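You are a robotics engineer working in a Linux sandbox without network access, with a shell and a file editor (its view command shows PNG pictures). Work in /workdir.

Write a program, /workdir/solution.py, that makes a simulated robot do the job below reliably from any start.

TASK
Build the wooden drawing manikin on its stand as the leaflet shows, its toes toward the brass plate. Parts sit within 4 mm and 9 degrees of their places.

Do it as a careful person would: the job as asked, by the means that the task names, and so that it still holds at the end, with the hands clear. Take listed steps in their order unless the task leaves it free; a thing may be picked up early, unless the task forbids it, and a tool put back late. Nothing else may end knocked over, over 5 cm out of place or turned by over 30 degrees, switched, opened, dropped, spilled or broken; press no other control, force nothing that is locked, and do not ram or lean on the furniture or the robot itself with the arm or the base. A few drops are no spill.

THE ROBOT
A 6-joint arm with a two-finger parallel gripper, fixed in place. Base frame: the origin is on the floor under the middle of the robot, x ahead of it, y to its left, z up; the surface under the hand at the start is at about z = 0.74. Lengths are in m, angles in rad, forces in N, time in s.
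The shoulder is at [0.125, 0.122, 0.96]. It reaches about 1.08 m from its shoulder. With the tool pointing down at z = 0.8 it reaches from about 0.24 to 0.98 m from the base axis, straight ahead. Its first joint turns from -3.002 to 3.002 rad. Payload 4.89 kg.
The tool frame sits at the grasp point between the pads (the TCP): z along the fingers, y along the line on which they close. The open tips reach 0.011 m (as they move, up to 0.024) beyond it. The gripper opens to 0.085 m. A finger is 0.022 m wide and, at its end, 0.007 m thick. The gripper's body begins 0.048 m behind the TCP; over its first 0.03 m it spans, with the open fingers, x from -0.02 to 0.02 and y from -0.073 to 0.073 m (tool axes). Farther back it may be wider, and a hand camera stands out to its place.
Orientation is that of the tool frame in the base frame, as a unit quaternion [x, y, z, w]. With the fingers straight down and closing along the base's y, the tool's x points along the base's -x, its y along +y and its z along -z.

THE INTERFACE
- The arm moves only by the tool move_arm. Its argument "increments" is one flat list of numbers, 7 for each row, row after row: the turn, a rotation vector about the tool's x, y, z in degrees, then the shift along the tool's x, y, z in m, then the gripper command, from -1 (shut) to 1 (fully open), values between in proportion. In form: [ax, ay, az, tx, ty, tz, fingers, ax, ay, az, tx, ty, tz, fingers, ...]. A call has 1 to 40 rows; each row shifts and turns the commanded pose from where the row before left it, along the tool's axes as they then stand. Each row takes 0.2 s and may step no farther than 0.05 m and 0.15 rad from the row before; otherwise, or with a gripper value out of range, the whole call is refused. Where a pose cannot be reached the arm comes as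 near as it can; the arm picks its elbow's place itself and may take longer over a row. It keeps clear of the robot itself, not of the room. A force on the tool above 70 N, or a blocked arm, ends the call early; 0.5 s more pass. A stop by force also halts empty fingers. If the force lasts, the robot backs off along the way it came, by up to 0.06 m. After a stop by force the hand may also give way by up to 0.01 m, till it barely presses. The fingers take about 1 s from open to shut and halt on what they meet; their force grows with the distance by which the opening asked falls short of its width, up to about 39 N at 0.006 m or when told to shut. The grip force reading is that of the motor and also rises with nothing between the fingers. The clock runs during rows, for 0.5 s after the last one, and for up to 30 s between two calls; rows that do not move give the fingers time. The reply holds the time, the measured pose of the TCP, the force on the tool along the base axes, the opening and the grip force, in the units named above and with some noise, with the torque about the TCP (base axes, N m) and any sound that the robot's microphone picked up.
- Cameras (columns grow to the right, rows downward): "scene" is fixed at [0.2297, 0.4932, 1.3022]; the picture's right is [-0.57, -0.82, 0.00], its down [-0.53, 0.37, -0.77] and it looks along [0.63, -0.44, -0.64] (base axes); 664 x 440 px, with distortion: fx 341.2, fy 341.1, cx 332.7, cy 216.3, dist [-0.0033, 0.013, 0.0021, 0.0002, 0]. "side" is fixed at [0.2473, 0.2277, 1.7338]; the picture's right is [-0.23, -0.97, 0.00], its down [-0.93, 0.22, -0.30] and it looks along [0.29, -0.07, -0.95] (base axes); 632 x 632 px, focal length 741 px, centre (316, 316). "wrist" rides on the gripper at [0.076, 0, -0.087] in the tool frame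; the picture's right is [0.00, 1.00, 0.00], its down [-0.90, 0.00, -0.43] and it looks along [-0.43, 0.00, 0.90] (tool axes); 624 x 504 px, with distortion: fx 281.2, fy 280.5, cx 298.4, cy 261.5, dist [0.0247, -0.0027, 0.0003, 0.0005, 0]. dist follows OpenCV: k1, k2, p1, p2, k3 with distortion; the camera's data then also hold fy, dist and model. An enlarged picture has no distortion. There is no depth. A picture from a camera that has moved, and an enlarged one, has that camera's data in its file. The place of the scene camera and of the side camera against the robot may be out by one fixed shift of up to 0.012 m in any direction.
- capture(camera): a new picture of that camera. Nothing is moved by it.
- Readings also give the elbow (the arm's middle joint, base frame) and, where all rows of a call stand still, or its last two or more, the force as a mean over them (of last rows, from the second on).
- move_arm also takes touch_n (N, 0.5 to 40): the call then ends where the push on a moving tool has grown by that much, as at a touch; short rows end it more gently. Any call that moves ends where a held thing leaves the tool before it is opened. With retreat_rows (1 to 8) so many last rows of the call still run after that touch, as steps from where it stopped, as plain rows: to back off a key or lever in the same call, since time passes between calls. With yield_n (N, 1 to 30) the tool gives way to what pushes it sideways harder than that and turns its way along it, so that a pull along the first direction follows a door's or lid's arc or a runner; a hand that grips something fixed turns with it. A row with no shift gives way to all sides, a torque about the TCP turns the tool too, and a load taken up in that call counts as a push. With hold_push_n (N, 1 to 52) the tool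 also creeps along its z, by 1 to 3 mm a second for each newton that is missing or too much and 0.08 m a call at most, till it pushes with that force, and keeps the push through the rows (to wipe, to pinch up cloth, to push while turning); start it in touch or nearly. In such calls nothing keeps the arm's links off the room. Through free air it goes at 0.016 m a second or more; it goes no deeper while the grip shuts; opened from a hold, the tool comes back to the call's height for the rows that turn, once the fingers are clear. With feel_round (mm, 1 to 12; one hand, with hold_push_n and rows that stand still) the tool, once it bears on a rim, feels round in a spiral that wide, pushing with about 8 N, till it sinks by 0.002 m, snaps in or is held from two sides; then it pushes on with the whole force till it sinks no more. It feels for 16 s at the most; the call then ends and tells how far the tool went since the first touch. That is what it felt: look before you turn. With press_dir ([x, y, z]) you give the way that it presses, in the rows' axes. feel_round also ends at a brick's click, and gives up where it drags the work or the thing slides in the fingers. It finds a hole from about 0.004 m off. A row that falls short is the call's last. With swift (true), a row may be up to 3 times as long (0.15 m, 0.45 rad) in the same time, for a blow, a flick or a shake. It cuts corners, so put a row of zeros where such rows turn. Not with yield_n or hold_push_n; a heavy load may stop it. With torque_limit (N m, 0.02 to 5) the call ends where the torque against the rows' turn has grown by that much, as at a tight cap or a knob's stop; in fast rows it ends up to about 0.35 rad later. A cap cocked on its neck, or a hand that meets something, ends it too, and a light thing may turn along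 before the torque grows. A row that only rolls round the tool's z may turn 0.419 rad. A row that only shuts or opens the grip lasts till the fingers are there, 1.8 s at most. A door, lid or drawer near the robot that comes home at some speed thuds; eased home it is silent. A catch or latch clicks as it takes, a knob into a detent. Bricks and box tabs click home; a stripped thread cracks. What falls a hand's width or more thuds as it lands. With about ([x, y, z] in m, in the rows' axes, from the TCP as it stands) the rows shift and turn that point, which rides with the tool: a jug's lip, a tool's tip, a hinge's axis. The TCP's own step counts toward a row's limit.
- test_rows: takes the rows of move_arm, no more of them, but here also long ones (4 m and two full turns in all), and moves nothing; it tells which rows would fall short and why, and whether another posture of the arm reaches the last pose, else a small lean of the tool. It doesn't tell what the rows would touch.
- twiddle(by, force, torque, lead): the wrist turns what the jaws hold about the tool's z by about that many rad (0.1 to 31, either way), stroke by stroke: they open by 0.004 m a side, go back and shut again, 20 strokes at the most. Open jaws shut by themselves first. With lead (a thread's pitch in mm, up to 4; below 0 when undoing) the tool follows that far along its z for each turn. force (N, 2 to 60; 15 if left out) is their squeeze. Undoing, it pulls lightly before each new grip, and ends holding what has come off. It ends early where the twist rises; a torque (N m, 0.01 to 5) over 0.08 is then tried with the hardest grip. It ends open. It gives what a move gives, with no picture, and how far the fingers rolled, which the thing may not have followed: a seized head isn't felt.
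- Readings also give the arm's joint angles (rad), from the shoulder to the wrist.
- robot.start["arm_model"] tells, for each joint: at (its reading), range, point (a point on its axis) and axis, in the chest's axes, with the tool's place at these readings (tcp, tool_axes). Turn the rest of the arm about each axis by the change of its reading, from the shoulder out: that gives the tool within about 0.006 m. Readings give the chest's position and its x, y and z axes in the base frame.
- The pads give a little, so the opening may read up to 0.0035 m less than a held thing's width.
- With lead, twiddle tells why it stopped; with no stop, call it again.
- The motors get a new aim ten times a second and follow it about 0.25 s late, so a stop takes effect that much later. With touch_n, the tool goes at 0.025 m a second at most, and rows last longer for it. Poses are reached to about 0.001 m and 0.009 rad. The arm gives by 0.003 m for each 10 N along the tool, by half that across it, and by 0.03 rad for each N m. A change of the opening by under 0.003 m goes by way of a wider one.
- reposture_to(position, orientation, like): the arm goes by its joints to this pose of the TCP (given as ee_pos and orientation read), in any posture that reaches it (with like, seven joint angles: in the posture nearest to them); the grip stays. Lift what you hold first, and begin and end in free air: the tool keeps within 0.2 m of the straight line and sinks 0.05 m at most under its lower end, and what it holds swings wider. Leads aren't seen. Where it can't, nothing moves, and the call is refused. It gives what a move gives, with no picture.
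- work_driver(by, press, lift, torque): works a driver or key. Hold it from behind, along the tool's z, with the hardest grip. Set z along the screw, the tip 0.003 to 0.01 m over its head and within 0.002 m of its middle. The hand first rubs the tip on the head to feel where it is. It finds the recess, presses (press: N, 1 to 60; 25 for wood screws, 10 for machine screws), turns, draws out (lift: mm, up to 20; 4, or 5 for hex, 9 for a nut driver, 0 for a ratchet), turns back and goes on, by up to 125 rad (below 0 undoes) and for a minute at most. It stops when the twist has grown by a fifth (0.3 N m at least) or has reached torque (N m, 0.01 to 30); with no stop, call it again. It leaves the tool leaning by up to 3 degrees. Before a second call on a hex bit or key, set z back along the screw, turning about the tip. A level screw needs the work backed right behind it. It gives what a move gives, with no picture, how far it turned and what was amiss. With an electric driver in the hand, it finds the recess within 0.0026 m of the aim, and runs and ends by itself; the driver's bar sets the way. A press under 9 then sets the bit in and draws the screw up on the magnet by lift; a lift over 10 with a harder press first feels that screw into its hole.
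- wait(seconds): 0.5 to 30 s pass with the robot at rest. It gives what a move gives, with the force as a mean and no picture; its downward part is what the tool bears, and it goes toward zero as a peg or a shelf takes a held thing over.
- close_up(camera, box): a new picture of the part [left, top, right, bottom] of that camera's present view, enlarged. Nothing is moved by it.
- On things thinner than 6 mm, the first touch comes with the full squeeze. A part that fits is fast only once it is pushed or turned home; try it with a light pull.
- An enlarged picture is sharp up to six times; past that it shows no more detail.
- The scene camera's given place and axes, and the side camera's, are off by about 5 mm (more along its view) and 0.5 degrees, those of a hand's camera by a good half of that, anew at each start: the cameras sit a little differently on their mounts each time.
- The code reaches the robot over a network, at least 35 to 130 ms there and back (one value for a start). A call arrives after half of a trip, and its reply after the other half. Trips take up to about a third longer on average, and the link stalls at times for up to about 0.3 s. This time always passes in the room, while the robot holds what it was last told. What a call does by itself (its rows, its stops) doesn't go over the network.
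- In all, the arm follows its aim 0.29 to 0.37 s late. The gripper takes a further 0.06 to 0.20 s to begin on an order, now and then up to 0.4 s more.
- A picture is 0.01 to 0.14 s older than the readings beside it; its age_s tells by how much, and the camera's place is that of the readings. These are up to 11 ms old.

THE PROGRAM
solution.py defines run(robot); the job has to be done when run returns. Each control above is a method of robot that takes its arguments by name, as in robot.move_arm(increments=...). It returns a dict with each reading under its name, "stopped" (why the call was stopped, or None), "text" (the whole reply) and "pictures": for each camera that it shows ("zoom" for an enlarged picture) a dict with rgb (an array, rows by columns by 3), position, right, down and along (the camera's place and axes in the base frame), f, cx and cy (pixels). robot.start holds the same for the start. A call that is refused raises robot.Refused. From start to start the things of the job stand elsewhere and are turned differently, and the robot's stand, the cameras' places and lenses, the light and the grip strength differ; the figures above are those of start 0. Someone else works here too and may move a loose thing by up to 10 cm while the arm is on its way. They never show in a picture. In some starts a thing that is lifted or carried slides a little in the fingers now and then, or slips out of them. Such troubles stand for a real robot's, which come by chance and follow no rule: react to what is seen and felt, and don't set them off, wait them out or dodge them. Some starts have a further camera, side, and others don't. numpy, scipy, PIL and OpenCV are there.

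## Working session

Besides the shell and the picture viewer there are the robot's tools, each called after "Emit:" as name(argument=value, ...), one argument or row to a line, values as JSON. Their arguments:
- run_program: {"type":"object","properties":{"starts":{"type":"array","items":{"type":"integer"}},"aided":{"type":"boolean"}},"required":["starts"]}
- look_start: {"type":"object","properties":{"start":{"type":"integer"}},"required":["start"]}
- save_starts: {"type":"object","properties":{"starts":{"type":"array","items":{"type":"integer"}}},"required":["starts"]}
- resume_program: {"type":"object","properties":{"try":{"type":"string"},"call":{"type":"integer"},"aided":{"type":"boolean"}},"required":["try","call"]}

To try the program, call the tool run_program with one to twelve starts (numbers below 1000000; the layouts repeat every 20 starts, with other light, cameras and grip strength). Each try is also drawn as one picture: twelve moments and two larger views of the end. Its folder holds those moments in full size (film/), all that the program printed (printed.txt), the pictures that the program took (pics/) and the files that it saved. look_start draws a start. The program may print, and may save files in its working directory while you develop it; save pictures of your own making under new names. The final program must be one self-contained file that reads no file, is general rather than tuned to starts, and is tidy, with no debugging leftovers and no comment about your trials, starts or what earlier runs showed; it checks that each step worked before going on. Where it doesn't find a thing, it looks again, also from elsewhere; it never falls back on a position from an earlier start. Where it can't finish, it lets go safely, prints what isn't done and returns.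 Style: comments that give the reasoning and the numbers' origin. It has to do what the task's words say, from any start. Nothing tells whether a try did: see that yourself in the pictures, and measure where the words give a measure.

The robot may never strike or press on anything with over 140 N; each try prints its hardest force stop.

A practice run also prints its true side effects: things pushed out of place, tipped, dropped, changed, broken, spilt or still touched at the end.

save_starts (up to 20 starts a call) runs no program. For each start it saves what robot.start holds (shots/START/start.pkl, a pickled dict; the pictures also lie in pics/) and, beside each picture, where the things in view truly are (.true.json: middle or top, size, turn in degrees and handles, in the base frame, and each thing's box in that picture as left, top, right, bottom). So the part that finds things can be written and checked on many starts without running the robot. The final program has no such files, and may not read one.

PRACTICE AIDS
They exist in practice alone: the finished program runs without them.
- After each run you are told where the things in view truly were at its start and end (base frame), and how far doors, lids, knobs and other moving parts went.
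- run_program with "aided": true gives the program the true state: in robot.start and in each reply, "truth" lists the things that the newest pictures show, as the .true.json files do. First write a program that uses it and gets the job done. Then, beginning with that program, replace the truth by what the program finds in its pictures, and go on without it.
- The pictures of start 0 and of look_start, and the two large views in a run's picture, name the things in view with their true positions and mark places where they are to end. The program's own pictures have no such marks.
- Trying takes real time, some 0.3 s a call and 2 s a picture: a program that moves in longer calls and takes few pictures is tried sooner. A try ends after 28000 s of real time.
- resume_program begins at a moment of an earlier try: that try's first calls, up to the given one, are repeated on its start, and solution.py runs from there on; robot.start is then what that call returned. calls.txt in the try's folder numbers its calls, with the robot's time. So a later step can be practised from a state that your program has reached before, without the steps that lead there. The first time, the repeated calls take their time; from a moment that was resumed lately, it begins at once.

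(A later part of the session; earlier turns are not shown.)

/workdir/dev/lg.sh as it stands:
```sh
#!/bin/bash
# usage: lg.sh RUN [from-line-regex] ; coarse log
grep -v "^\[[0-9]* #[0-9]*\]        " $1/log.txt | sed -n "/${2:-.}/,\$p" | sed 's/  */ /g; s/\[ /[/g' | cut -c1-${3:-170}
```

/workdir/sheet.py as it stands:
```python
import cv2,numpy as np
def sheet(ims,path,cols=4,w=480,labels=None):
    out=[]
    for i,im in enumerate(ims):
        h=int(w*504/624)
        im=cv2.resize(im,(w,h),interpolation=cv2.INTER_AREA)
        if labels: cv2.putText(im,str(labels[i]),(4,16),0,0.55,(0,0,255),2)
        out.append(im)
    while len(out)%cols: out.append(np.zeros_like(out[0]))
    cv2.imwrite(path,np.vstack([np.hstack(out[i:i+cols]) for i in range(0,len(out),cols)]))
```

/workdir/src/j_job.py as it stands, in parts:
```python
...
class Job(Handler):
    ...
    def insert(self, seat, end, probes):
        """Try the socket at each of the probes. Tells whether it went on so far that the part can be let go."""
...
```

```bash
cd /workdir; dev/lg.sh runs/025_start247 GAP 150 | grep -E "GAP|DRAG|HALF|NO PLAN|EXP|TROUB|SHOV|MEASURE| stand \[[0-9][0-9][0-9]|take [a-z ]*\[[0-9]*\. |SET|True$" | grep -v "stand_has" | cut -d' ' -f3-; echo; dev/lg.sh runs/025_start221 "FORCED DROP head" 140 | grep -v "scan_rack\|fit.* scan rack" | head -60
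```

```text
GAP 20.614306557458775
take forearm [684. -17. 784.] lean 0 cost 89 w 14.9 pitch 45 com [-14. 0. 15.]
HALFWAY forearm None
DRAG forearm [608. -190. 746.] way [56.38 -20.52 0. ] axis [0.93 -0.35 -0.09] cost 0
SHOVE forearm [608. -190. 746.] way [56. -21. 0.] lean 20
SHOVED by T [45.2 -5.2 0.1] yaw -3.2
DRAGGED by T [45.2 -5.2 0.1] yaw -3.2
HALFWAY forearm None
DRAG forearm [653. -196. 745.] way [59.09 -10.42 0. ] axis [0.98 -0.16 -0.09] cost 0
SHOVE forearm [653. -196. 745.] way [59. -10. 0.] lean 20
move [619.5 -186.9 776.2] F [0.1 1.2 -0.3] True
SHOVED by T [1.2 -0.2 0.4] yaw -13.6
DRAGGED by T [1.2 -0.2 0.4] yaw -13.6
take shin [725. -74. 786.] lean 0 cost 59 w 19.6 pitch 35 com [1. -0. 33.]
MEASURE STAND
stand [575.97 -262.51 856.29] -60.9 table 739.79
HALFWAY shin None
NO DRAG
take thigh [677. -109. 787.] lean 0 cost 30 w 24.7 pitch 35 com [-1. -0. 21.]
HALFWAY thigh (np.float64(108.16294470191637), 24.7)
DRAG thigh [614. -200. 768.] way [60. 0. 0.] axis [0.88 -0.47 -0.08] cost 0
SHOVE thigh [614. -200. 768.] way [60. 0. 0.] lean 0
move [565.7 -189.2 783.5] F [0.2 -0.5 -0.7] True
SHOVED by T [3. -1. -0.3]
DRAGGED by T [3. -1. -0.3]
HALFWAY thigh (np.float64(100.08750529701622), 24.7)
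take thigh [616. -201. 768.] lean 91 cost 97 w 24.7 pitch 40 com [-7. -0. 23.]
SET DOWN [768. -231. 740.] 0 1
take head [440. -443. 760.] lean 0 cost 78 w 28.6 pitch 50 com [7. -0. 18.]
HALFWAY head (np.float64(137.56239003793257), 40)
DRAG head [630. -170. 765.] way [59.09 -10.42 0. ] axis [-0.91 0.42 0.05] cost 0
SHOVE head [630. -170. 765.] way [59. -10. 0.] lean 0
move [645.4 -177.5 794.1] F [-0.2 0.1 -0.7] True
SHOVED by T [28.9 -3.9 -11.1]
DRAGGED by T [28.9 -3.9 -11.1]
HALFWAY head None
DRAG head [659. -174. 754.] way [59.09 10.42 0. ] axis [-0.98 0.1 0.16] cost 0
SHOVE head [659. -174. 754.] way [59. 10. 0.] lean 20
move [645.9 -173.1 784.6] F [0.2 -0.5 -0.1] True
SHOVED by T [5.7 -1. -0.4]
DRAGGED by T [5.7 -1. -0.4]

[1150 #486] FORCED DROP head [422. -233. 838.] in stand [-43. -112. 97.] gap 0.0
[1150 #486] TROUBLE in set_down : forced drop
[1150 #486] UNLOAD gap 0.0 [407. -280. 862.]
[1151 #487] TROUBLE in unload : the head slipped out of the fingers
[1151 #487] FORGET head [419. -276. 845.]
[1151 #487] ===== inspect
[1151 #487] MEASURE STAND
[1194 #510] fit108 turn_stand stand [-1.46 -0.45 0. 0. 0. -1.28] match 0.89 worst 0.82 668 of [0.89 0.89 0.52 0.49 0.48 0.47 0.46 0.55 0.58 
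[1196 #510] fit109 measure_stand stand [0. 0.07 0. 0. 0. -0.15] match 0.84 worst 0.71 3059 T [0. 0.3 -1. ] [0. 0. -0. 0. -0. -0.]
[1196 #510] stand [479.96 -331.32 856.99] -127.4 table 740.49
[1214 #516] fit110 examine chest [0.45 0.77 -6.51 10.05 -0.13 0.08] match 0.92 worst 0.89 230 T [-0.3 -0.1 -0.5] yaw 0.3 of [0.92 0.92 0.92 
[1214 #516] home chest [0.4 -0.3 -0.5 0.1 -0.1 0.1]
[1214 #516] inspected
[1214 #516] ===== head
[1214 #516] scan [419. -276.] 0 missing 1
[1221 #521] scan [479. -276.] 70 missing 1
[1226 #525] scan [459. -263.] 0 missing 1
[1231 #530] identify [307. -417.] 0.96 -> none
[1231 #530] scan [515. -400.] 0 missing 1
[1235 #534] scan [250. -450.] 0 missing 1
[1240 #539] identify [299. -426.] 0.96 -> none
[1240 #539] scan [661. -458.] 0 missing 1
[1245 #543] scan [716. -220.] 0 missing 1
[1250 #548] identify [942. -66.] 0.96 -> none
[1250 #548] scan [659. -82.] 0 missing 1
[1255 #553] identify [940. -59.] 0.96 -> none
[1255 #553] scan [314. -581.] 0 missing 1
[1260 #557] scan [438. -658.] 0 missing 1
[1271 #568] LEANING 3 -> None flat was None
[1271 #568] identify [368. -957.] 0.00 -> none
[1271 #568] scan [884. -257.] 0 missing 1
[1278 #573] identify [1113. -268.] 0.00 -> none
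[1278 #573] scan [153. -685.] 0 missing 1
[1292 #586] LEANING 3 -> None flat was None
[1292 #586] identify [208. -902.] 0.00 -> none
[1302 #592] fit114 leaning_part head [-0.27 1.55 -1.11 0.83 -0.97 -3.77] match 0.04 worst 0.03 83 T [312.5 1002.3 345.5] of [0.01 0.01 0. 0.
[1302 #592] LEANING 3 -> None flat was None
[1302 #592] identify [64. -985.] 0.00 -> none
[1302 #592] identify [261. -850.] 0.00 -> none
[1302 #592] scan [919. 3.] 0 missing 1
[1315 #599] identify [1065. -16.] 0.00 -> none
[1320 #605] LEANING 3 -> None flat was None
[1320 #605] identify [977. 192.] 0.00 -> none
[1321 #605] identify [906. 221.] 0.00 -> none
[1321 #605] scan [756. -180.] -60 missing 1
[1327 #609] scan [555. -360.] -60 missing 1
[1335 #615] identify [317. -421.] 0.00 -> none
[1335 #615] identify [343. -258.] 0.00 -> none
[1335 #615] scan [354. -541.] -60 missing 1
[1339 #619] scan [290. -410.] -60 missing 1
[1346 #625] identify [302. -423.] 0.00 -> none
[1346 #625] identify [190. -594.] 0.00 -> none
[1346 #625] scan [499. -223.] -60 missing 1
[1351 #629] scan [699. -42.] -60 missing 1
[1357 #634] identify [1019. -16.] 0.00 -> none
[1357 #634] scan [924. -217.] -60 missing 1
[1369 #645] LEANING 1 -> None flat was None
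[1369 #645] identify [1210. -282.] 0.00 -> none
[1369 #645] identify [1120. -286.] 0.00 -> none
[1369 #645] identify [1153. -281.] 0.00 -> none
```

```bash
cd /workdir; ls runs/025_start221/pics | grep -c png; ls runs/025_start221/pics | grep png | sed -n '1,3p;$p'; sed -n '517,530p;609,616p' runs/025_start221/calls.txt | tr '\n' ';'; cat src/g_find.py | sed -n 1,135p
```

```text
341
000_scene.png
000_side.png
000_wrist.png
818_scene.png
517 867.5 s test_rows;518 870.7 s move_arm;519 872.8 s move_arm;520 872.9 s close_up;521 873.0 s close_up;522 873.3 s test_rows;523 876.2 s move_arm;524 876.3 s close_up;525 876.4 s close_up;526 876.6 s test_rows;527 879.6 s move_arm;528 879.7 s close_up;529 879.7 s close_up;530 879.9 s close_up;609 949.1 s close_up;610 949.4 s test_rows;611 951.9 s move_arm;612 952.0 s close_up;613 952.1 s close_up;614 952.3 s close_up;615 952.4 s close_up;616 952.5 s test_rows;
# ---------------------------------------------------------------- finding things in pictures

def shades(view):
    """Yellowness and redness as shares of the brightness, so that a shadow changes neither; and the brightness."""
    yellow, red, bright = cv2.split(tones(cv2.GaussianBlur(view.rgb.astype(np.float32), (0, 0), 1)))
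    return yellow / (bright + 20), red / (bright + 20), bright


def on_plane(view, camera, pixel, height):
    ray = camera[:3, :3] @ view.rays(np.array([pixel]))[0]
    return camera[:3, 3] + ray * (height - camera[2, 3]) / min(ray[2], -1e-6)


def sample(view, camera, picture, points):
    """What picture, made from view, holds at an array of points (rows, columns, 3); 0 outside it."""
    at = view.pixels(moved(inverse(camera), points)).astype(np.float32)
    return cv2.remap(picture.astype(np.float32), at, None, cv2.INTER_LINEAR)


def level_grid(middle, half, step):
    x, y = np.meshgrid(*[np.arange(-half, half + step, step)] * 2)
    return np.dstack([x, y, 0 * x]) + middle


def hidden(view, camera, things):
    """Where the fingers and these things are in the picture."""
    return silhouette(view, camera, posed(things) + [(piece, view.tool) for piece in finger_pieces(round(view.gap))])


def spot_stand(views, mount, table):
    """The middle of the stand's disc, the only dark red one of that size, or None."""
    radius = np.linalg.norm(level_grid((0, 0, 0), 96, 3), axis=2)
    disc, ring = radius < 69, (radius > 72) & (radius < 90)
    kernel = (disc / disc.sum() - ring / ring.sum()).astype(np.float32)
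    found = []
    for view in views:
        camera = view.tool @ mount
        yellow, red, _ = shades(view)
        # The disc has 0.3 more of this than table, floor and pale wood, which all have 0 but for a colour cast.
        dark = red - yellow > 0.18 + min(0, np.median(red - yellow))
        grid = level_grid((*camera[:2, 3], table + 18), 600, 3)
        score = cv2.filter2D(sample(view, camera, dark, grid), -1, kernel)
        found.append((score.max(), grid.reshape(-1, 3)[score.argmax()]))
    best, middle = max(found, key=lambda peak: peak[0], default=(0, None))
    if best < 0.45:   # plate, rod, gloss and what is built on it hide up to half of it
        return None
    return np.mean([peak for score, peak in found if score > 0.85 * best and np.linalg.norm(peak - middle) < 30], 0)


def stand_pose(views, mount, middle, table):
    """The stand's rough pose: turned so that its plate, yellow or glaring white, covers what is least red."""
    plate = level_grid((0, -50, 0), 16, 2)[6:11]
    yaws, scores = np.arange(0, 360, 3), 0
    for view in views:
        yellow, red, _ = shades(view)
        points = np.array([moved(upright(middle, yaw), plate + (0, 0, 2)).reshape(-1, 3) for yaw in yaws])
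        scores = scores + np.minimum(sample(view, view.tool @ mount, yellow - red, points), -0.1).mean(1)
    return upright((*middle[:2], table), yaws[np.argmax(scores)]) @ shift(0, 6, 0)


def table_colour(views, mount, middle):
    """The colour round the stand. The table is grey, so this tells the camera's cast."""
    angle = np.linspace(0, 2 * np.pi, 200)
    ring = np.array([np.c_[np.cos(angle), np.sin(angle), 0 * angle] * radius for radius in (85, 95, 105)]) + middle
    colours = np.vstack([sample(view, view.tool @ mount, view.rgb, ring).reshape(-1, 3) for view in views])
    colours = colours[(colours.min(1) > 70) & (colours.max(1) < 235)]
    return np.median(colours / colours.mean(1, keepdims=True), axis=0) if len(colours) else np.ones(3)


def triangulated(views, mount):
    """Points in space, from the features that pairs of views share."""
    sift, matcher, found, points = cv2.SIFT_create(contrastThreshold=0.02), cv2.BFMatcher(), [], [np.zeros((0, 3))]
    for view in views:
        camera = view.tool @ mount
        keys, marks = sift.detectAndCompute(cv2.cvtColor(view.rgb, cv2.COLOR_RGB2GRAY), 1 - hidden(view, camera, []))
        if len(keys) > 1:
            rays = view.rays(np.array([key.pt for key in keys])) @ camera[:3, :3].T
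            found.append((camera[:3, 3], rays / np.linalg.norm(rays, axis=1, keepdims=True), marks))
    for (a, rays_a, marks_a), (b, rays_b, marks_b) in itertools.combinations(found, 2):
        pairs = np.array([(m.queryIdx, m.trainIdx) for m, n in matcher.knnMatch(marks_a, marks_b, k=2)
                          if m.distance < 0.85 * n.distance]).reshape(-1, 2).astype(int)
        u, v = rays_a[pairs[:, 0]], rays_b[pairs[:, 1]]
        cosine = (u * v).sum(1)
        on_u = a + u * ((u @ (b - a) - cosine * (v @ (b - a))) / (1 - cosine ** 2 + 1e-9))[:, None]
        on_v = b + v * np.maximum(((on_u - b) * v).sum(1), 0)[:, None]
        # The rays must meet within what 0.4 degrees of error in the mount allow, at an angle of 8 degrees or more.
        points.append(on_u[(np.linalg.norm(on_u - on_v, axis=1) < 5) & (cosine < 0.99)])
    return np.vstack(points)


def spot_leaflet(views, mount, stand):
    """The pose of the leaflet behind the stand, a leaning sheet full of print; and how much of its width was seen."""
    points = triangulated(views, mount) - stand
    points = points[(points[:, 2] > 15) & (points[:, 2] < 280) & (np.linalg.norm(points[:, :2], axis=1) < 700)]
    best = np.zeros(len(points), bool), 0
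    # Its front faces the robot's side, and the stand is in front of it.
    for yaw in np.degrees(np.arctan2(stand[1], stand[0])) - 90 + np.arange(-70, 70):
        along, back, up = moved(about("z", -yaw), points).T
        foot = back - LEAFLET_LEAN * up
        for at in range(80, 600, 4):
            on = (abs(foot - at) < 8) & (abs(along) < 550)
            if on.sum() > best[0].sum():
                best = on, yaw
    on, yaw = best
    if on.sum() < 15 or np.ptp(points[on, 2]) < 60:
        return None, 0
    along, back, up = moved(about("z", -yaw), points[on]).T
    middle = max(along, key=lambda x: (abs(along - x) < 200).sum())
    ends = np.percentile(along[abs(along - middle) < 300], [1, 99])
    return upright(stand, yaw) @ shift(ends.mean(), np.median(back - LEAFLET_LEAN * up), 0), ends[1] - ends[0]


def spot_rack(view, camera, table):
    """The pose of the rack, a blue board of 180 x 120 mm, or None."""
    yellow, red, _ = shades(view)
    grid = level_grid((*camera[:2, 3], table + 10), 500, 2)
    # Yellowness plus 1.6 times redness is red less blue.
    blue = (sample(view, camera, yellow + 1.6 * red < -0.11, grid) > 0.5).astype(np.uint8)
    blue = cv2.morphologyEx(cv2.morphologyEx(blue, cv2.MORPH_OPEN, np.ones((3, 3))), cv2.MORPH_CLOSE, np.ones((9, 9)))
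    for contour in cv2.findContours(blue, cv2.RETR_EXTERNAL, cv2.CHAIN_APPROX_SIMPLE)[0]:
        (x, y), (a, b), angle = cv2.minAreaRect(contour * 2)
        if abs(max(a, b) - 180) < 15 and abs(min(a, b) - 120) < 15 and cv2.contourArea(contour * 2) > 0.6 * a * b:
            return upright((*grid[0, 0, :2] + (x, y), table), angle + 90 * (a < b))
    return None


def wood_mask(view, zoom, stand=0):
    """Where wood shows, at zoom pixels to the mm; within the mask stand, which is dark wood itself, only pale wood."""
    yellow, red, bright = shades(view)
    dark = red - yellow > 0.2
    # The paint specks on table and rack are yellow too, but greenish.
    pale = (yellow > 0.075) & (red > -0.02) & ~dark
    # A flat top in full light glares cream or white: it is brighter than all that is more than 35 mm wide round it.
    glare = (cv2.morphologyEx(bright, cv2.MORPH_TOPHAT, np.ones((int(35 * zoom),) * 2)) > 14) \
```

```bash
cd /workdir; sed -n '135,222p' src/g_find.py; python3 - <<'EOF'
import sys,glob,cv2
sys.path.insert(0,'/workdir')
from sheet import sheet
fs=sorted(glob.glob('runs/025_start221/pics/*.png'))
print([f[-16:] for f in fs[230:236]])
import os
sel=[f for f in fs if int(os.path.basename(f).split('_')[0]) in (520,521,524,525,528,529,612,613,615)]
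print(len(sel))
sheet([cv2.imread(f) for f in sel],'/workdir/pics/a.png',3,530,[os.path.basename(f) for f in sel])
EOF
```

```text
    glare = (cv2.morphologyEx(bright, cv2.MORPH_TOPHAT, np.ones((int(35 * zoom),) * 2)) > 14) \
        & ((bright > 225) | (bright > 180) & (yellow > 0.035) & (red > -0.04))
    wood = (pale | glare | dark & (stand == 0)).astype(np.uint8)
    return cv2.morphologyEx(cv2.morphologyEx(wood, cv2.MORPH_OPEN, np.ones((3, 3))), cv2.MORPH_CLOSE, np.ones((3, 3)))


def centroid(mask):
    moments = cv2.moments(mask)
    return np.array([moments["m10"], moments["m01"]]) / max(moments["m00"], 1e-9)


class Patch:
    """Wood that nothing known accounts for: mask is where it is in the view, covered where known things are."""

    def __init__(self, view, camera, mask, covered, height):
        self.view, self.camera, self.mask, self.free = view, camera, mask, 1 - covered
        self.middle = centroid(mask)
        self.place = on_plane(view, camera, self.middle, height)
        x, y, z = moved(inverse(camera), self.place)
        self.area = cv2.countNonZero(mask) * (z / view.f) ** 2 * z / np.linalg.norm((x, y, z))

    def cover(self, thing):
        return silhouette(self.view, self.camera, posed([thing])) & self.free

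    def overlap(self, thing):
        mask = self.cover(thing)
        return cv2.countNonZero(mask & self.mask) / cv2.countNonZero(mask | self.mask)


def guesses(patch, kinds, ground):
    """The parts that a patch may be, lying flat at the height ground."""
    found = []
    for kind in kinds:
        for rest in rests(kind):
            height = ground + moved(rest, SHAPES[kind].mass_centre)[2]
            spot, turned_ways = on_plane(patch.view, patch.camera, patch.middle, height), []
            for yaw in range(0, 360 // len(ALIKE[kind]) if lean_of(rest) < 5 else 360, 10):
                thing = Thing(kind, upright((*spot[:2], ground), yaw) @ rest)
                mask = patch.cover(thing)
                if not 0.45 < cv2.countNonZero(mask) / cv2.countNonZero(patch.mask) < 2.2:
                    break
                thing.pose = shift(*spot - on_plane(patch.view, patch.camera, centroid(mask), height)) @ thing.pose
                turned_ways.append((patch.overlap(thing), yaw, thing))
            kept = []
            for share, yaw, thing in sorted(turned_ways, key=lambda way: -way[0]):
                if all(abs(wrapped(yaw - other)) > 25 and share > better - 0.06 for better, other, _ in kept):
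                    kept.append((share, yaw, thing))
            found += kept
    best = max([0.75] + [share for share, _, _ in found])
    return [thing for share, _, thing in found if share > best - 0.15]


def leaning_guesses(patches, kind):
    """A part that leans on something may lie any way: the poses that best cover its patches in several views."""
    random, centre = np.random.default_rng(0), SHAPES[kind].mass_centre
    # How a shift in space moves a point that is seen at a patch's middle, in mm across the picture.
    slopes = [np.c_[np.eye(2), -patch.view.rays(patch.middle[None])[0, :2]] @ patch.camera[:3, :3].T for patch in patches]
    solve = np.linalg.pinv(np.vstack(slopes))
    place = solve @ np.concatenate([slope @ patch.camera[:3, 3] for slope, patch in zip(slopes, patches)])

    def centred(pose):
        masks = [patch.cover(Thing(kind, pose)) for patch in patches]
        misses = [(patch.middle - centroid(mask)) * moved(inverse(patch.camera), place)[2] / patch.view.f * mask.any()
                  for patch, mask in zip(patches, masks)]
        thing = Thing(kind, shift(*solve @ np.concatenate(misses)) @ pose)
        return np.mean([patch.overlap(thing) for patch in patches]), thing

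    turns = Rotation.from_quat(random.normal(size=(600, 4))).as_matrix()
    found = sorted((centred(frame(turn, place) @ shift(*-centre)) for turn in turns), key=lambda pair: -pair[0])[:14]
    for spread in (16, 12, 8, 6, 4, 3):
        for index, _ in itertools.product(range(len(found)), range(10)):
            turned_pose = found[index][1].pose @ motions(0, random.normal(0, spread, (1, 3)), centre)[0]
            found[index] = max(found[index], centred(turned_pose), key=lambda pair: pair[0])
        found = [pair for pair in found if pair[0] > max(share for share, _ in found) - 0.03 - spread / 200]
    return [thing for _, thing in found]


def presence(view, camera, thing, things):
    """The share of a part's silhouette that is wood in the picture; 1 where too little of it is in view to tell."""
    at = view.pixels(moved(inverse(camera), thing.corners))
    if at.min() < 0 or np.any(at.max(0) >= view.size):
        return 1.0
    mask = silhouette(view, camera, posed([thing]))
    free = mask & ~hidden(view, camera, [other for other in things if other is not thing and other.kind != "rack"])
    if cv2.countNonZero(free) < 0.6 * cv2.countNonZero(mask):
        return 1.0
    wood = wood_mask(view, view.f / np.linalg.norm(thing.middle - camera[:3, 3]))
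    return cv2.countNonZero(free & wood) / cv2.countNonZero(free)
['ics/602_zoom.png', 'ics/603_zoom.png', 'ics/606_zoom.png', 'ics/607_zoom.png', 'ics/611_zoom.png', 'ics/612_zoom.png']
3
```

View /workdir/pics/a.png

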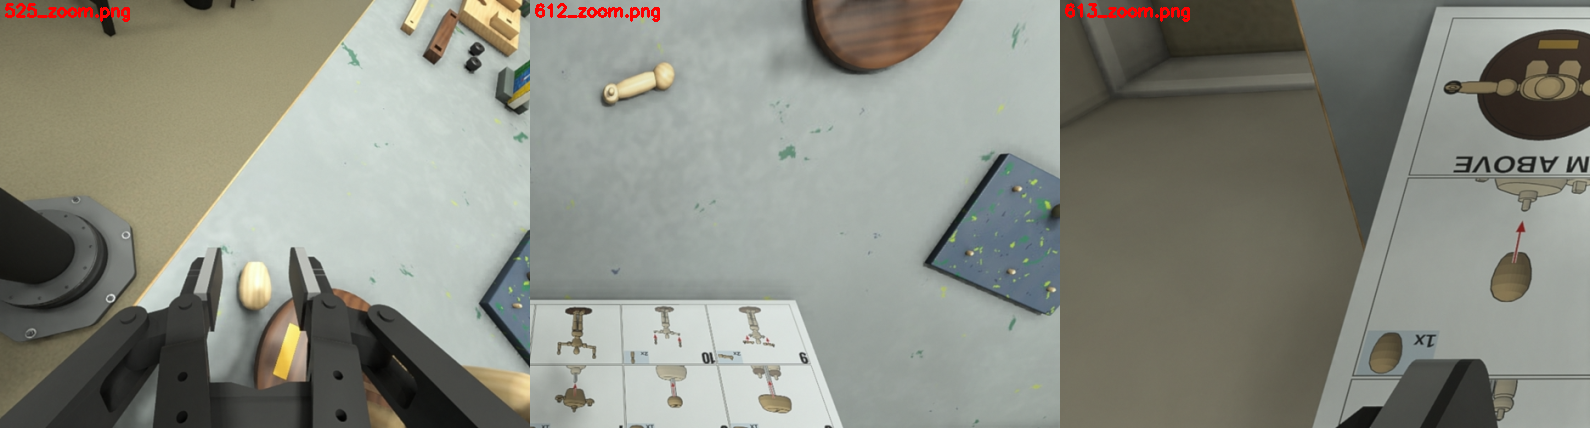

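```bash
cd /workdir; cat > dev/pc.py <<'EOF'
"""pc.py RUN calls cols : the pictures of these close_up calls"""
import sys,glob,cv2,os
sys.path.insert(0,'/workdir')
from sheet import sheet
d=sys.argv[1]
calls=[int(l.split()[0]) for l in open(d+'/calls.txt') if 'close_up' in l]
fs=sorted(glob.glob(d+'/pics/*_zoom.png'),key=lambda f:int(os.path.basename(f).split('_')[0]))
if __name__=='__main__':
    idx=[]
    for p in sys.argv[2].split(','):
        a=p.split('-'); idx+=range(int(a[0]),int(a[-1])+1)
    print(len(calls),len(fs))
    sel=[(c,f) for c,f in zip(calls,fs) if c in idx]; cols=int(sys.argv[3])
    sheet([cv2.imread(f) for c,f in sel],'/workdir/pics/a.png',cols,min(624,1600//cols),[str(c) for c,f in sel])
EOF
python3 dev/pc.py runs/025_start221 520-529,612-615 4
```

```text
337 337
```

View /workdir/pics/a.png

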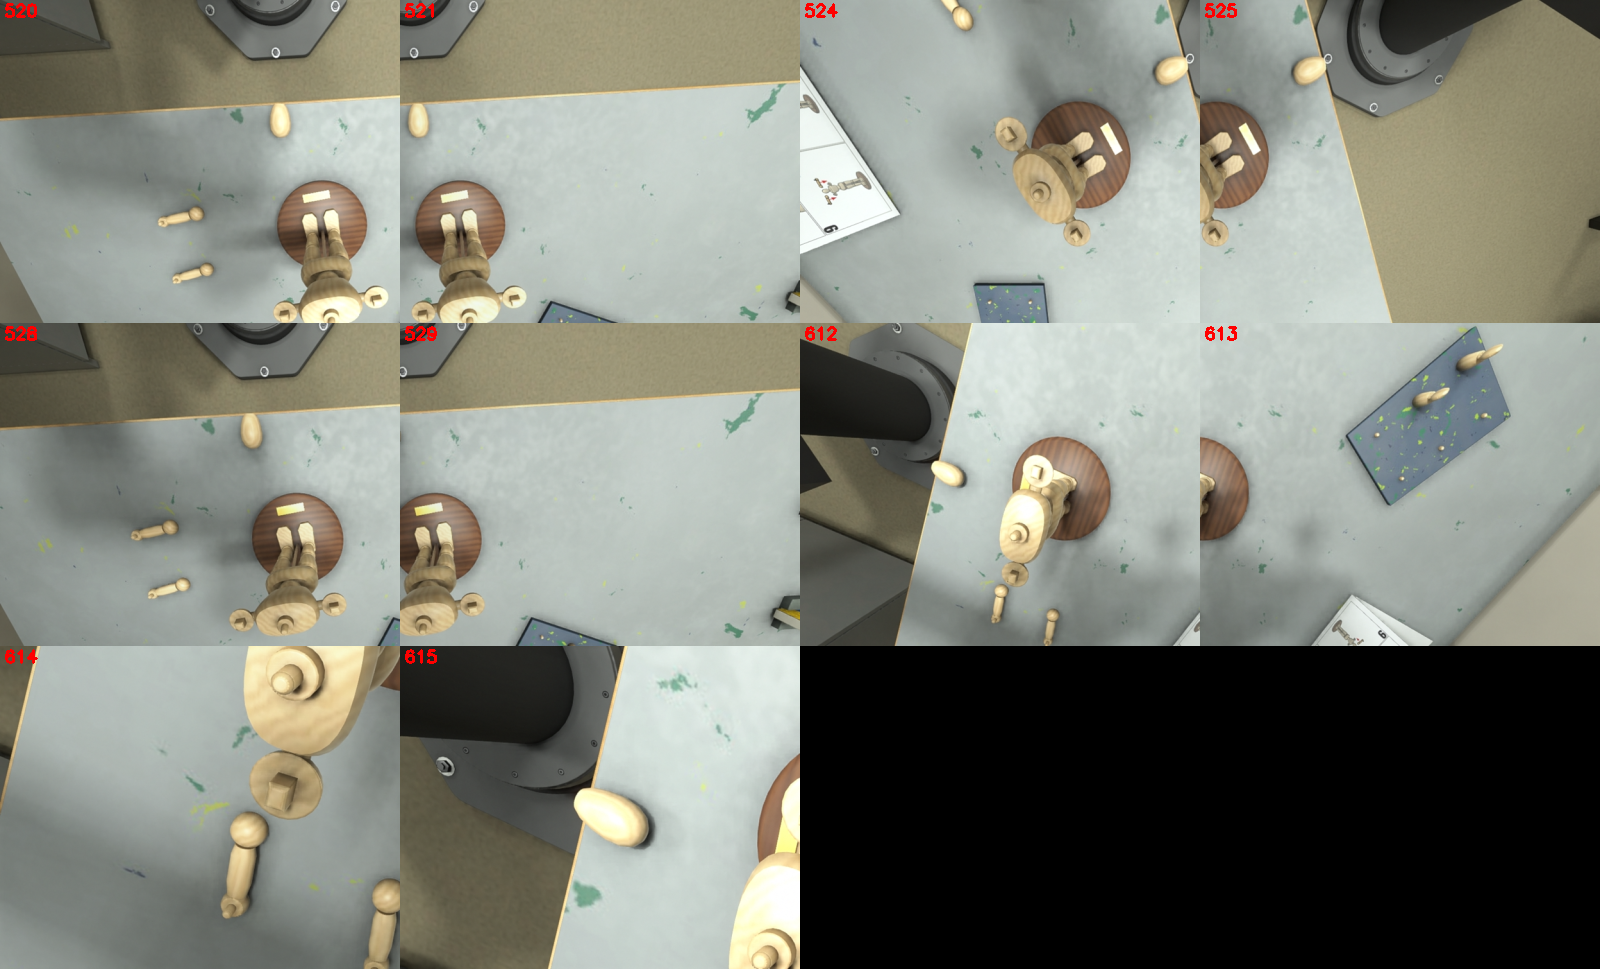

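```bash
cd /workdir; n=$(dev/lg.sh runs/025_start234 | grep -n "===== forearm" | head -1 | cut -d: -f1); sed 's/  */ /g; s/\[ /[/g' runs/025_start234/log.txt | sed -n '/===== forearm/,$p' | grep -v "follow_play\|scan rack" | cut -c1-175 | head -100
```

```text
[1708 #709] ===== forearm
[1714 #713] arms chest [-0.1 0. ] 0.4 upper arm [-41.5 -0.1] -0.1 upper arm [41.9 0.3] 0.4
[1723 #713] take forearm [773. -55. 784.] lean 0 cost 2 w 14.9 pitch 10 com [-1. 0. 2.]
[1731 #716] fingers reach come_over gap 23.9 F [0.7, -0.2, -0.5] z 0.8592 
[1734 #718] fit166 come_over forearm [-0.66 -1.07 0. 0. 0. -0.27] match 0.96 158 T [0.4 0.2 -0.4] yaw 0.4
[1738 #721] fingers take _ gap 14.4 F [0.4, -0.8, -0.2] z 0.7793 
[1757 #726] fit167 held forearm gap 14.4 T [0.6 0.2 0.3] yaw 0.7
[1759 #727] fit168 stand_has_moved stand [0. 0. 0. 0. 0. 0.] match 0.00 0
[1769 #729] fit169 held forearm gap 14.4 T [0.9 -0.4 0.4] yaw 0.8
[1771 #730] fit170 stand_has_moved stand [0.08 0.36 0. 0. 0. 0.17] match 0.89 345
[1780 #732] fit171 SLID forearm gap 14.4 T [0.9 0.3 -0.4] yaw 0.8 by [0.69 0.4 0.03] turn [0.06 -2.25 6.08] T [0.2 -0.1 -0.5] yaw 6.8
[1783 #733] fit172 stand_has_moved stand [0.4 0.58 0.01 0. 0. -0.1 ] match 0.95 204
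[1788 #735] fit173 held forearm gap 14.4 T [-0.1 0.2 0.3] yaw 5.9
[1790 #736] fit174 stand_has_moved stand [0.65 0.54 0. 0. 0. -0.13] match 0.84 188
[1792 #737] feel [-0.75 0.28 12.58] F [-0.03 -0.24 -0.25] 
[1796 #738] feel [-1.61 -1.43 5.81] F [0.54 0.21 -0.5 ] TOUCH 
[1801 #739] rest [-1.6 -1.33 5.91] F [-0.06 0.08 0. ] 
[1804 #740] fit175 held forearm gap 14.4 T [0.4 -0.2 -0.2] yaw 5.9
[1811 #741] insert -> False calls 5 [1.18 1.13 12.8 ]
[1821 #745] arms chest [0.6 0.2] -0.5 upper arm [-41.3 0.4] -0.2 upper arm [42.6 -0.2] -0.5
[1828 #748] fit178 held forearm gap 14.4 T [0.4 -0.5 -0. ] yaw 5.9
[1830 #749] fit179 stand_has_moved stand [0.09 -0. -0. 0. 0. 0.39] match 0.91 185
[1835 #751] fit180 held forearm gap 14.4 T [0.2 -0.4 0.6] yaw 5.9
[1837 #752] fit181 stand_has_moved stand [0.05 0.16 0. 0. 0. 0.06] match 0.85 193
[1840 #753] feel [-1.95 0.15 12.67] F [0.21 -0.01 -0.17] 
[1848 #754] feel [-0.86 -0.86 5.92] F [0.41 0.03 0.3 ] TOUCH 
[1854 #755] rest [-0.86 -0.86 5.92] F [-0.05 -0.01 -0.11] 
[1857 #756] fit182 held forearm gap 14.4 T [0.1 -0.4 -0.2] yaw 5.9
[1869 #758] feel [-2.6 -0.25 12.32] F [0.05 0.09 -0.26] 
[1874 #759] feel [-1.73 -1.03 6.37] F [0.03 -1.02 0. ] TOUCH 
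[1878 #760] rest [-2.1 -0.22 6.44] F [0.11 0.14 0.05] 
[1881 #761] fit183 held forearm gap 14.4 T [-0.3 0.1 0.2] yaw 5.9
[1892 #763] feel [0.74 -0.25 13.64] F [-0.18 -0.11 -0.07] 
[1897 #764] feel [0.83 -0.71 8.03] F [-0.46 0.28 0.1 ] TOUCH 
[1903 #765] rest [0.83 -0.71 8.03] F [-0.39 -0.11 -0.08] 
[1905 #766] fit184 held forearm gap 14.4 T [0.5 0. -0.2] yaw 5.9
[1914 #767] insert -> False calls 15 [-1.38 0.52 12.56]
[1922 #771] arms chest [0.8 0.5] -0.8 upper arm [-41.2 1.1] -0.3 upper arm [42.8 -0. ] -0.8
[1929 #774] fit187 held forearm gap 14.4 T [-0.2 0.1 0.6] yaw 6.8
[1931 #775] fit188 stand_has_moved stand [-0.06 -0.01 -0. 0. 0. 0.54] match 0.90 177
[1936 #777] fit189 held forearm gap 14.4 T [0.6 -0.6 0.6] yaw 6.8
[1938 #778] fit190 stand_has_moved stand [0.14 0.32 -0. 0. 0. 0.18] match 0.81 181
[1940 #779] feel [-0.72 0.99 12. ] F [0.02 -0.19 0.22] 
[1944 #780] feel [-0.32 1.05 9.12] F [-0.15 0.33 -0.2 ] TOUCH 
[1950 #781] rest [-0.31 1.15 9.12] F [-0.48 -0.05 0.34] 
[1952 #782] fit191 held forearm gap 14.4 T [0.4 0. 0.6] yaw 6.8
[1962 #784] feel [-0.94 -2.02 12.59] F [0.3 -0.18 -0.17] 
[1968 #785] feel [-1.35 -2.51 6.85] F [-0.18 0.13 0.3 ] TOUCH 
[1973 #786] rest [-1.45 -2.49 6.84] F [-0.22 0.02 0.09] 
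[1976 #787] fit192 held forearm gap 14.4 T [0.7 -0.8 -0.2] yaw 6.8
[1984 #789] feel [-2.96 -1.5 12.26] F [-0.1 -0.37 0.01] 
[1990 #790] feel [-3.22 -2. 6.43] F [0.64 0.2 -0.6 ] TOUCH 
[1995 #791] rest [-3.21 -1.9 6.53] F [-0.13 -0.25 0.11] 
[1997 #792] fit193 held forearm gap 14.4 T [0.8 -0.5 -0. ] yaw 6.8
[2006 #794] feel [2.77 -0.48 13.33] F [-0.05 0.18 0.06] 
[2016 #795] feel [2.59 -1.1 -2.72] F [0.08 0.03 0.38] 
[2018 #796] fit194 held forearm gap 14.4 T [-0.2 0.1 0.6] yaw 6.2
[2018 #796] insert -> True calls 18 [-2.4 1.11 -2.88]
[2026 #797] fingers let_go place gap 23.0 F [0.3, 0.5, -0.3] z 1.0145 
[2029 #799] fit195 check_seat forearm [-0.11 1.04 -0.44 0.15 -0.51 5.63] match 0.96 140 T [-0.2 -0. 0.2] yaw 0.3
[2029 #799] home forearm [-0.1 1. -0.4 0.2 -0.5 5.6]
[2029 #799] ===== inspect
[2029 #799] MEASURE STAND
[2068 #822] fit196 turn_stand stand [-1.06 -1.53 0. 0. 0. -0.09] match 0.84 worst 0.78 790 of [0.84 0.68 0.37 0.31 0.3 0.32 0.34 0.39 0.38 0.5 0.35 0.38]
[2070 #822] fit197 measure_stand stand [0.04 0.02 0. 0. 0. 0.19] match 0.82 worst 0.71 3204 T [0.2 -0.4 -0.4] [0. 0. 0. -0. -0. -0.]
[2070 #822] stand [527.81 -216.62 856.37] 9.1 table 739.87
[2079 #825] arms chest [0.7 -0. ] -0.9 upper arm [-41.3 0.6] -0.5 upper arm [42.7 -0.7] -0.9
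[2083 #829] arms chest [0.2 0.3] -0.9 upper arm [-41.4 1.2] -1.1 upper arm [42.2 -0.3] -0.9
[2093 #839] fit201 examine head [1.08 0.15 -1.07 0.14 -0.16 1.37] match 1.00 worst 1.00 135 T [-0.9 -0.3 0. ] of [0.99 1. 0.99 0.99 0.99 1. 1. 1. ]
[2093 #839] home head [0.9 0.1 -1. 0.1 0. 0.8]
[2094 #839] fit202 examine upper arm [0.62 -0.35 2.01 3.66 2.17 0.25] match 0.97 worst 0.96 173 T [-1. 0.5 0.7] yaw -0.3 of [0.94 0.97 0.96 0.46 0.96 0.95 0.48 0.96]
[2094 #839] home upper arm [0.6 -0.4 2. 3. 2.1 0.1]
[2094 #839] fit203 examine forearm [-0.37 -0.43 -0.55 -0.13 -0.19 -51.83] match 0.96 worst 0.93 145 T [-0.6 0.3 0.3] yaw -1.2 of [0.95 0.95 0.95 0.29 0.96 0.5 0.95 0.22 0.59 0
[2094 #839] NOT HOME forearm [0.2 -0.4 -0.5 0.1 -0.1 6.9]
[2094 #839] TROUBLE in inspect : the forearm is not home
[2094 #839] ===== inspect
[2094 #839] MEASURE STAND
[2132 #862] fit204 turn_stand stand [-2.66 -1.01 0. 0. 0. 20.25] match 0.86 worst 0.81 749 of [0.86 0.78 0.36 0.34 0.31 0.37 0.37 0.38 0.37 0.52 0.37 0.35]
[2134 #862] fit205 measure_stand stand [-0.03 -0.09 0. 0. 0. 0.02] match 0.83 worst 0.70 3150 T [0.3 -0.3 -0.4] [0. 0. 0. -0. -0. -0.]
[2134 #862] stand [527.71 -216.67 856.38] 9.3 table 739.88
[2142 #865] arms chest [0.3 0.4] -1.1 upper arm [-41.3 1.4] -1.3 upper arm [42.3 -0.4] -1.1
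[2145 #868] arms chest [0.6 -0.1] -1.4 upper arm [-41. 1.1] -1.5 upper arm [42.6 -1.1] -1.4
[2155 #878] fit208 examine head [0.35 0.14 -0.69 0.2 0. 0.95] match 1.00 worst 1.00 138 T [-0.1 -0.3 -0.3] of [1. 1. 1. 1. 1. 1. 1. 1.]
[2155 #878] home head [0.4 0.1 -0.7 0.2 0. 0.9]
[2155 #878] fit209 examine upper arm [0.38 -0.44 -0.67 -0.69 -0.14 0.11] match 0.98 worst 0.95 160 T [-0.2 -0.1 0.3] yaw -0.0 of [0.97 0.98 0.98 0.62 0.98 0.97 0.34 0.98]
[2155 #878] home upper arm [0.4 -0.4 -0.7 -0. -0.1 0.1]
[2156 #878] fit210 examine upper arm [-0.58 0.44 -2.67 3.64 2.27 0.44] match 0.97 worst 0.95 172 T [-0.1 0.6 0.3] yaw -0.2 of [0.97 0.97 0.97 0.46 0.97 0.97 0.47 0.97]
[2156 #878] home upper arm [-0.6 0.4 2.3 3. 2.2 0.3]
[2156 #878] inspected
[2156 #878] ===== forearm
[2160 #882] arms chest [0.1 0.1] -1.3 upper arm [-41.8 1.2] -1.1 upper arm [42.1 -0.8] -1.3
[2166 #882] take forearm [432. -224. 1022.] lean 4 cost 1 w 14.9 pitch 0 com [0. 0. 1.]
[2169 #885] fingers reach come_over gap 23.0 F [0.2, 0.1, -0.2] z 1.0939 
[2170 #886] fit213 come_over forearm [-0.27 0.4 0. 0. 0. 1.47] match 0.97 61 T [-0.4 -0.1 0.3] yaw -1.4
[2179 #889] fingers take _ gap 14.5 F [-0.2, -0.6, 0.1] z 1.0158 
[2181 #890] RESEAT -0.4981861652166799 3.9
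[2195 #892] feel [0.34 0.74 -2.25] F [-0.03 -0.2 0.5 ] TOUCH 
[2199 #893] fingers let_go reseat gap 23.4 F [0.0, 0.1, -0.1] z 1.014 
[2202 #895] fit214 check_seat forearm [1.07 -0.76 -0.97 1.56 0.41 0.3 ] match 0.96 27 T [-0.5 0.5 0.7] yaw -0.5
[2202 #895] home forearm [1.1 -0.8 -1. 1.6 0.4 0.3]
```

```bash
cd /workdir; sed 's/  */ /g; s/\[ /[/g' runs/025_start234/log.txt | sed -n '/fit214 check_seat/,$p' | grep -v "scan rack" | cut -c1-175 | head -90
```

```text
[2202 #895] fit214 check_seat forearm [1.07 -0.76 -0.97 1.56 0.41 0.3 ] match 0.96 27 T [-0.5 0.5 0.7] yaw -0.5
[2202 #895] home forearm [1.1 -0.8 -1. 1.6 0.4 0.3]
[2202 #895] ===== forearm
[2207 #898] fit215 follow_play chest [-0.4 -0.11 0.02 0.01 -0.03 1.23] match 0.86 56 T [0.6 0.8 -0.5] yaw -0.2
[2208 #899] fit216 follow_play upper arm [0.21 -0.05 -0.01 0. 0.01 -0.31] match 0.91 127 T [0.8 0.1 1.6] yaw 0.1
[2208 #899] arms chest [-0.3 0. ] -0.0 upper arm [-42.2 0.2] 0.1 upper arm [41.9 -0.1] -0.3
[2212 #899] take forearm [733. -100. 784.] lean 0 cost 15 w 14.9 pitch 30 com [2. 0. 4.]
[2218 #902] fit217 stand_has_moved stand [-1.08 -0.53 -0. 0. 0. -0.54] match 0.86 130
[2218 #903] fingers reach come_over gap 23.4 F [-0.3, 0.4, 1.0] z 0.9653 
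[2221 #905] fit218 stand_has_moved stand [-1.36 -0.81 -0. 0. 0. 0.47] match 0.82 99
[2223 #906] fit219 come_over forearm [1.13 -0.38 0. 0. 0. -0.25] match 1.00 95 T [0. 0.1 -0.4] yaw 0.4
[2227 #909] fingers take _ gap 14.3 F [-0.1, 0.0, 0.6] z 0.781 
[2237 #914] fit220 held forearm gap 14.3 T [-0.3 -0.2 0.3] yaw -0.0
[2240 #915] fit221 stand_has_moved stand [-0.46 -0.32 0.01 0. 0. -0.65] match 0.91 254
[2247 #917] fit222 held forearm gap 14.3 T [-0.3 0.2 0.2] yaw -0.0
[2249 #918] fit223 stand_has_moved stand [0.46 -0.05 -0. 0. 0. -0.3 ] match 0.88 179
[2252 #919] feel [-1.39 -0.63 11.48] F [-0.02 -0.08 -0.08] 
[2265 #920] feel [-2.15 -0.91 0.41] F [-0.64 -0.2 1.3 ] TOUCH 
[2268 #921] fit224 held forearm gap 14.3 T [-0.3 -0.3 0.1] yaw -0.0
[2268 #921] insert -> True calls 3 [-2.13 -0.89 0.54]
[2278 #922] ! fingers let_go place gap 23.2 F [0.0, -0.6, -0.8] z 1.0193 {'heard': 'thud'}
[2282 #924] fit225 check_seat forearm [-2.34 -0.16 -0.05 -4.27 2.55 3.8 ] match 0.29 78 T [-188.9 -32.6 -0.3] yaw -4.9
[2290 #930] fit226 examine forearm [1.74 4.77 2.32 2.58 0.31 11.78] match 0.07 worst 0.06 193 T [-191.3 -40.1 -7.4] yaw -12.9 of [0.06 0.06 0.06 0.03 0.07 0.05 0.06 0.04 0.04 
[2290 #930] TROUBLE in step : the forearm did not stay on
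[2290 #930] FORGET forearm [622. -196. 1022.]
[2290 #930] ===== forearm
[2290 #930] scan [622. -196.] 0 missing 1
[2294 #933] fingers scan _ gap 85.5 F [-0.8, 0.0, 0.0] z 1.1256 
[2298 #936] fit227 identify forearm [1.78 1.9 0.02 4.52 4.3 -0.01] match 0.95 56 T [-0.4 0.3 0.1] yaw -8.6
[2298 #936] identify [589. -277.] 0.94 -> forearm [595.4 -274.3 745.9] 147 lean 94
[2300 #939] fit228 follow_play chest [-0.04 -0.04 -0. -0. 0. 0.21] match 0.91 81 T [0.7 -0.2 -0.5] yaw -0.4
[2302 #940] fit229 follow_play upper arm [-0.62 -0.32 0.01 -0. -0. 0.85] match 0.97 147 T [1.5 -0. 1.6] yaw 0.0
[2302 #940] arms chest [-0.4 -0. ] 0.2 upper arm [-42.2 -0. ] 0.3 upper arm [41.2 -0.3] 0.7
[2311 #940] take forearm [595. -274. 746.] lean 94 cost 88 w 65 pitch 94 com [-8. -6. 15.]
[2318 #943] fit230 stand_has_moved stand [0.71 0.04 -0. 0. 0. -0.1 ] match 0.90 204
[2319 #944] fingers reach come_over gap 74.2 F [0.6, 0.9, -0.8] z 1.1216 
[2323 #946] fit231 stand_has_moved stand [-0.07 -0.04 0.01 0. 0. 0.11] match 0.84 339
[2324 #947] fit232 come_over forearm [-0. -0.15 -0.03 8.14 9.05 -1.74] match 0.92 237 T [-0.4 0.6 0.1] yaw -19.9
[2330 #950] fingers take _ gap 65.1 F [-0.2, 0.9, 0.9] z 0.762 
[2334 #952] SET DOWN [397. -379. 748.] 94 1
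[2343 #955] fit233 held forearm gap 65.1 T [0.1 0.3 0.2] yaw -0.3
[2345 #956] fit234 stand_has_moved stand [0.67 0.25 0.01 0. 0. -0.22] match 0.82 208
[2350 #958] fit235 held forearm gap 65.1 T [0.4 0.1 0.1] yaw 0.1
[2353 #959] fit236 stand_has_moved stand [1.92 1.12 -0.01 0. 0. -1.34] match 0.66 150
[2357 #960] ! <genexpr> follow fl gap 65.1 F [0.3, 0.4, 1.2] z 0.7622 TOUCH 
[2358 #961] fingers let_go set_down gap 74.6 F [0.2, -1.3, 0.3] z 0.762 
[2359 #962] FORGET forearm [429. -379. 746.]
[2359 #962] ===== forearm
[2359 #962] scan [429. -379.] 0 missing 1
[2363 #965] fingers scan _ gap 85.4 F [-0.4, 0.3, 0.0] z 1.1269 
[2372 #971] fit237 identify forearm [0.35 -0.4 -0.6 -14.71 -0.05 0.54] match 0.95 worst 0.92 149 T [-0.7 -0.8 0.8] yaw 15.4
[2372 #971] identify [426. -375.] 0.94 -> forearm [429.7 -377.2 745.2] 75 lean 94
[2377 #974] fit238 follow_play chest [0.34 -0.11 -0.01 -0.01 0.02 0.02] match 0.95 83 T [0.3 -0.1 -0.5] yaw -0.5
[2379 #975] fit239 follow_play upper arm [0.25 0.13 0.01 0.01 0. -0.24] match 0.88 133 T [0.9 -0.1 1.6] yaw 0.2
[2379 #975] arms chest [-0. -0.1] 0.2 upper arm [-41.9 -0.1] 0.3 upper arm [41.8 -0.2] 0.5
[2386 #975] take forearm [430. -377. 745.] lean 94 cost 90 w 14.9 pitch 45 com [-14. 0. 15.]
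[2395 #978] fit240 stand_has_moved stand [0. 0. 0. 0. 0. 0.] match 0.00 0
[2397 #979] fingers reach come_over gap 23.4 F [-0.1, -0.4, -0.7] z 1.1241 
[2400 #981] fit241 stand_has_moved stand [0.11 0.17 0. 0. 0. 0.23] match 1.00 12
[2401 #982] fit242 come_over forearm [-0.2 -0.67 0.08 -0.43 -2.36 -0.09] match 0.95 153 T [-0.5 -0.1 0.4] yaw 15.9
[2406 #985] fingers take _ gap 14.1 F [0.4, 0.7, -0.4] z 0.7666 
[2409 #987] SET DOWN [395. -300. 740.] 0 1
[2419 #990] fit243 held forearm gap 14.1 T [-0.6 0.3 -0. ] yaw -0.4
[2421 #991] fit244 stand_has_moved stand [0.53 0.47 0.01 0. 0. 0.26] match 0.85 140
[2427 #993] fit245 held forearm gap 14.1 T [-1. 0.5 -0. ] yaw -0.3
[2429 #994] fit246 stand_has_moved stand [0.19 0.16 0.01 0. 0. 1.39] match 0.96 27
[2433 #995] ! <genexpr> follow fl gap 14.1 F [-0.3, 0.2, 0.6] z 0.7685 TOUCH 
[2434 #996] fingers let_go set_down gap 22.9 F [0.3, -0.8, 0.1] z 0.7685 
[2436 #997] FORGET forearm [397. -302. 772.]
[2436 #997] ===== forearm
[2436 #997] scan [397. -302.] 0 missing 1
[2444 #1000] fingers scan _ gap 84.7 F [0.2, 0.5, -0.2] z 1.1261 
[2458 #1007] fit247 identify forearm [0.4 0.19 -0. 0. 0. -31.47] match 0.93 worst 0.91 83 T [-0.7 -0.1 -0.4] yaw 1.5 of [0.93 0.93]
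[2464 #1010] fit248 leaning_part forearm [0.07 0.03 0. 0. 0. 0.54] match 0.91 worst 0.87 138 T [-0.7 -0.1 -0.4] yaw 1.8 of [0.91 0.57 0.58 0.9 0.6 0.36 0.61]
[2464 #1010] LEANING 3 -> None flat was ('forearm', 0)
[2464 #1010] identify [395. -303.] 0.89 -> forearm [395.7 -302.9 772.4] 88 lean 0
[2464 #1010] identify [304. -286.] 0.89 -> none
[2472 #1013] fit250 follow_play chest [0.03 -0.1 0. -0.02 0.01 0.24] match 0.99 72 T [0.2 -0. -0.5] yaw -0.7
[2473 #1014] fit251 follow_play upper arm [0.05 0.07 0.01 0.01 -0. -0.39] match 0.86 132 T [0.8 -0.2 1.6] yaw 0.4
[2473 #1014] arms chest [0. -0.2] 0.4 upper arm [-41.8 -0.4] 0.6 upper arm [41.9 -0.1] 0.3
[2476 #1014] take forearm [396. -303. 772.] lean 0 cost 1 w 14.9 pitch 10 com [-1. 0. 2.]
[2485 #1017] fit252 stand_has_moved stand [0.69 0.5 -0. 0. 0. 0.29] match 0.89 172
[2486 #1018] fingers reach come_over gap 24.7 F [0.3, -0.1, 0.8] z 1.0929 
[2490 #1020] fit253 stand_has_moved stand [0.96 0.85 -0. 0. 0. -0.32] match 0.67 140
[2491 #1021] fit254 come_over forearm [-0.15 0.9 -0.01 0. 0. 1.68] match 0.96 169 T [-0.5 -0.9 -0.4] yaw 0.6
[2498 #1024] fingers take _ gap 14.6 F [0.3, -0.2, 0.6] z 0.7678 
[2514 #1029] fit255 held forearm gap 14.6 T [-0.8 -0.4 0.5] yaw 0.2
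[2516 #1030] fit256 stand_has_moved stand [-0.03 0.46 0. 0. 0. 0.06] match 0.92 318
[2524 #1032] fit257 held forearm gap 14.6 T [-0.4 -0.4 -0.2] yaw 0.2
[2527 #1033] fit258 stand_has_moved stand [-0.04 -0.1 -0. 0. 0. 0.13] match 0.87 200
```

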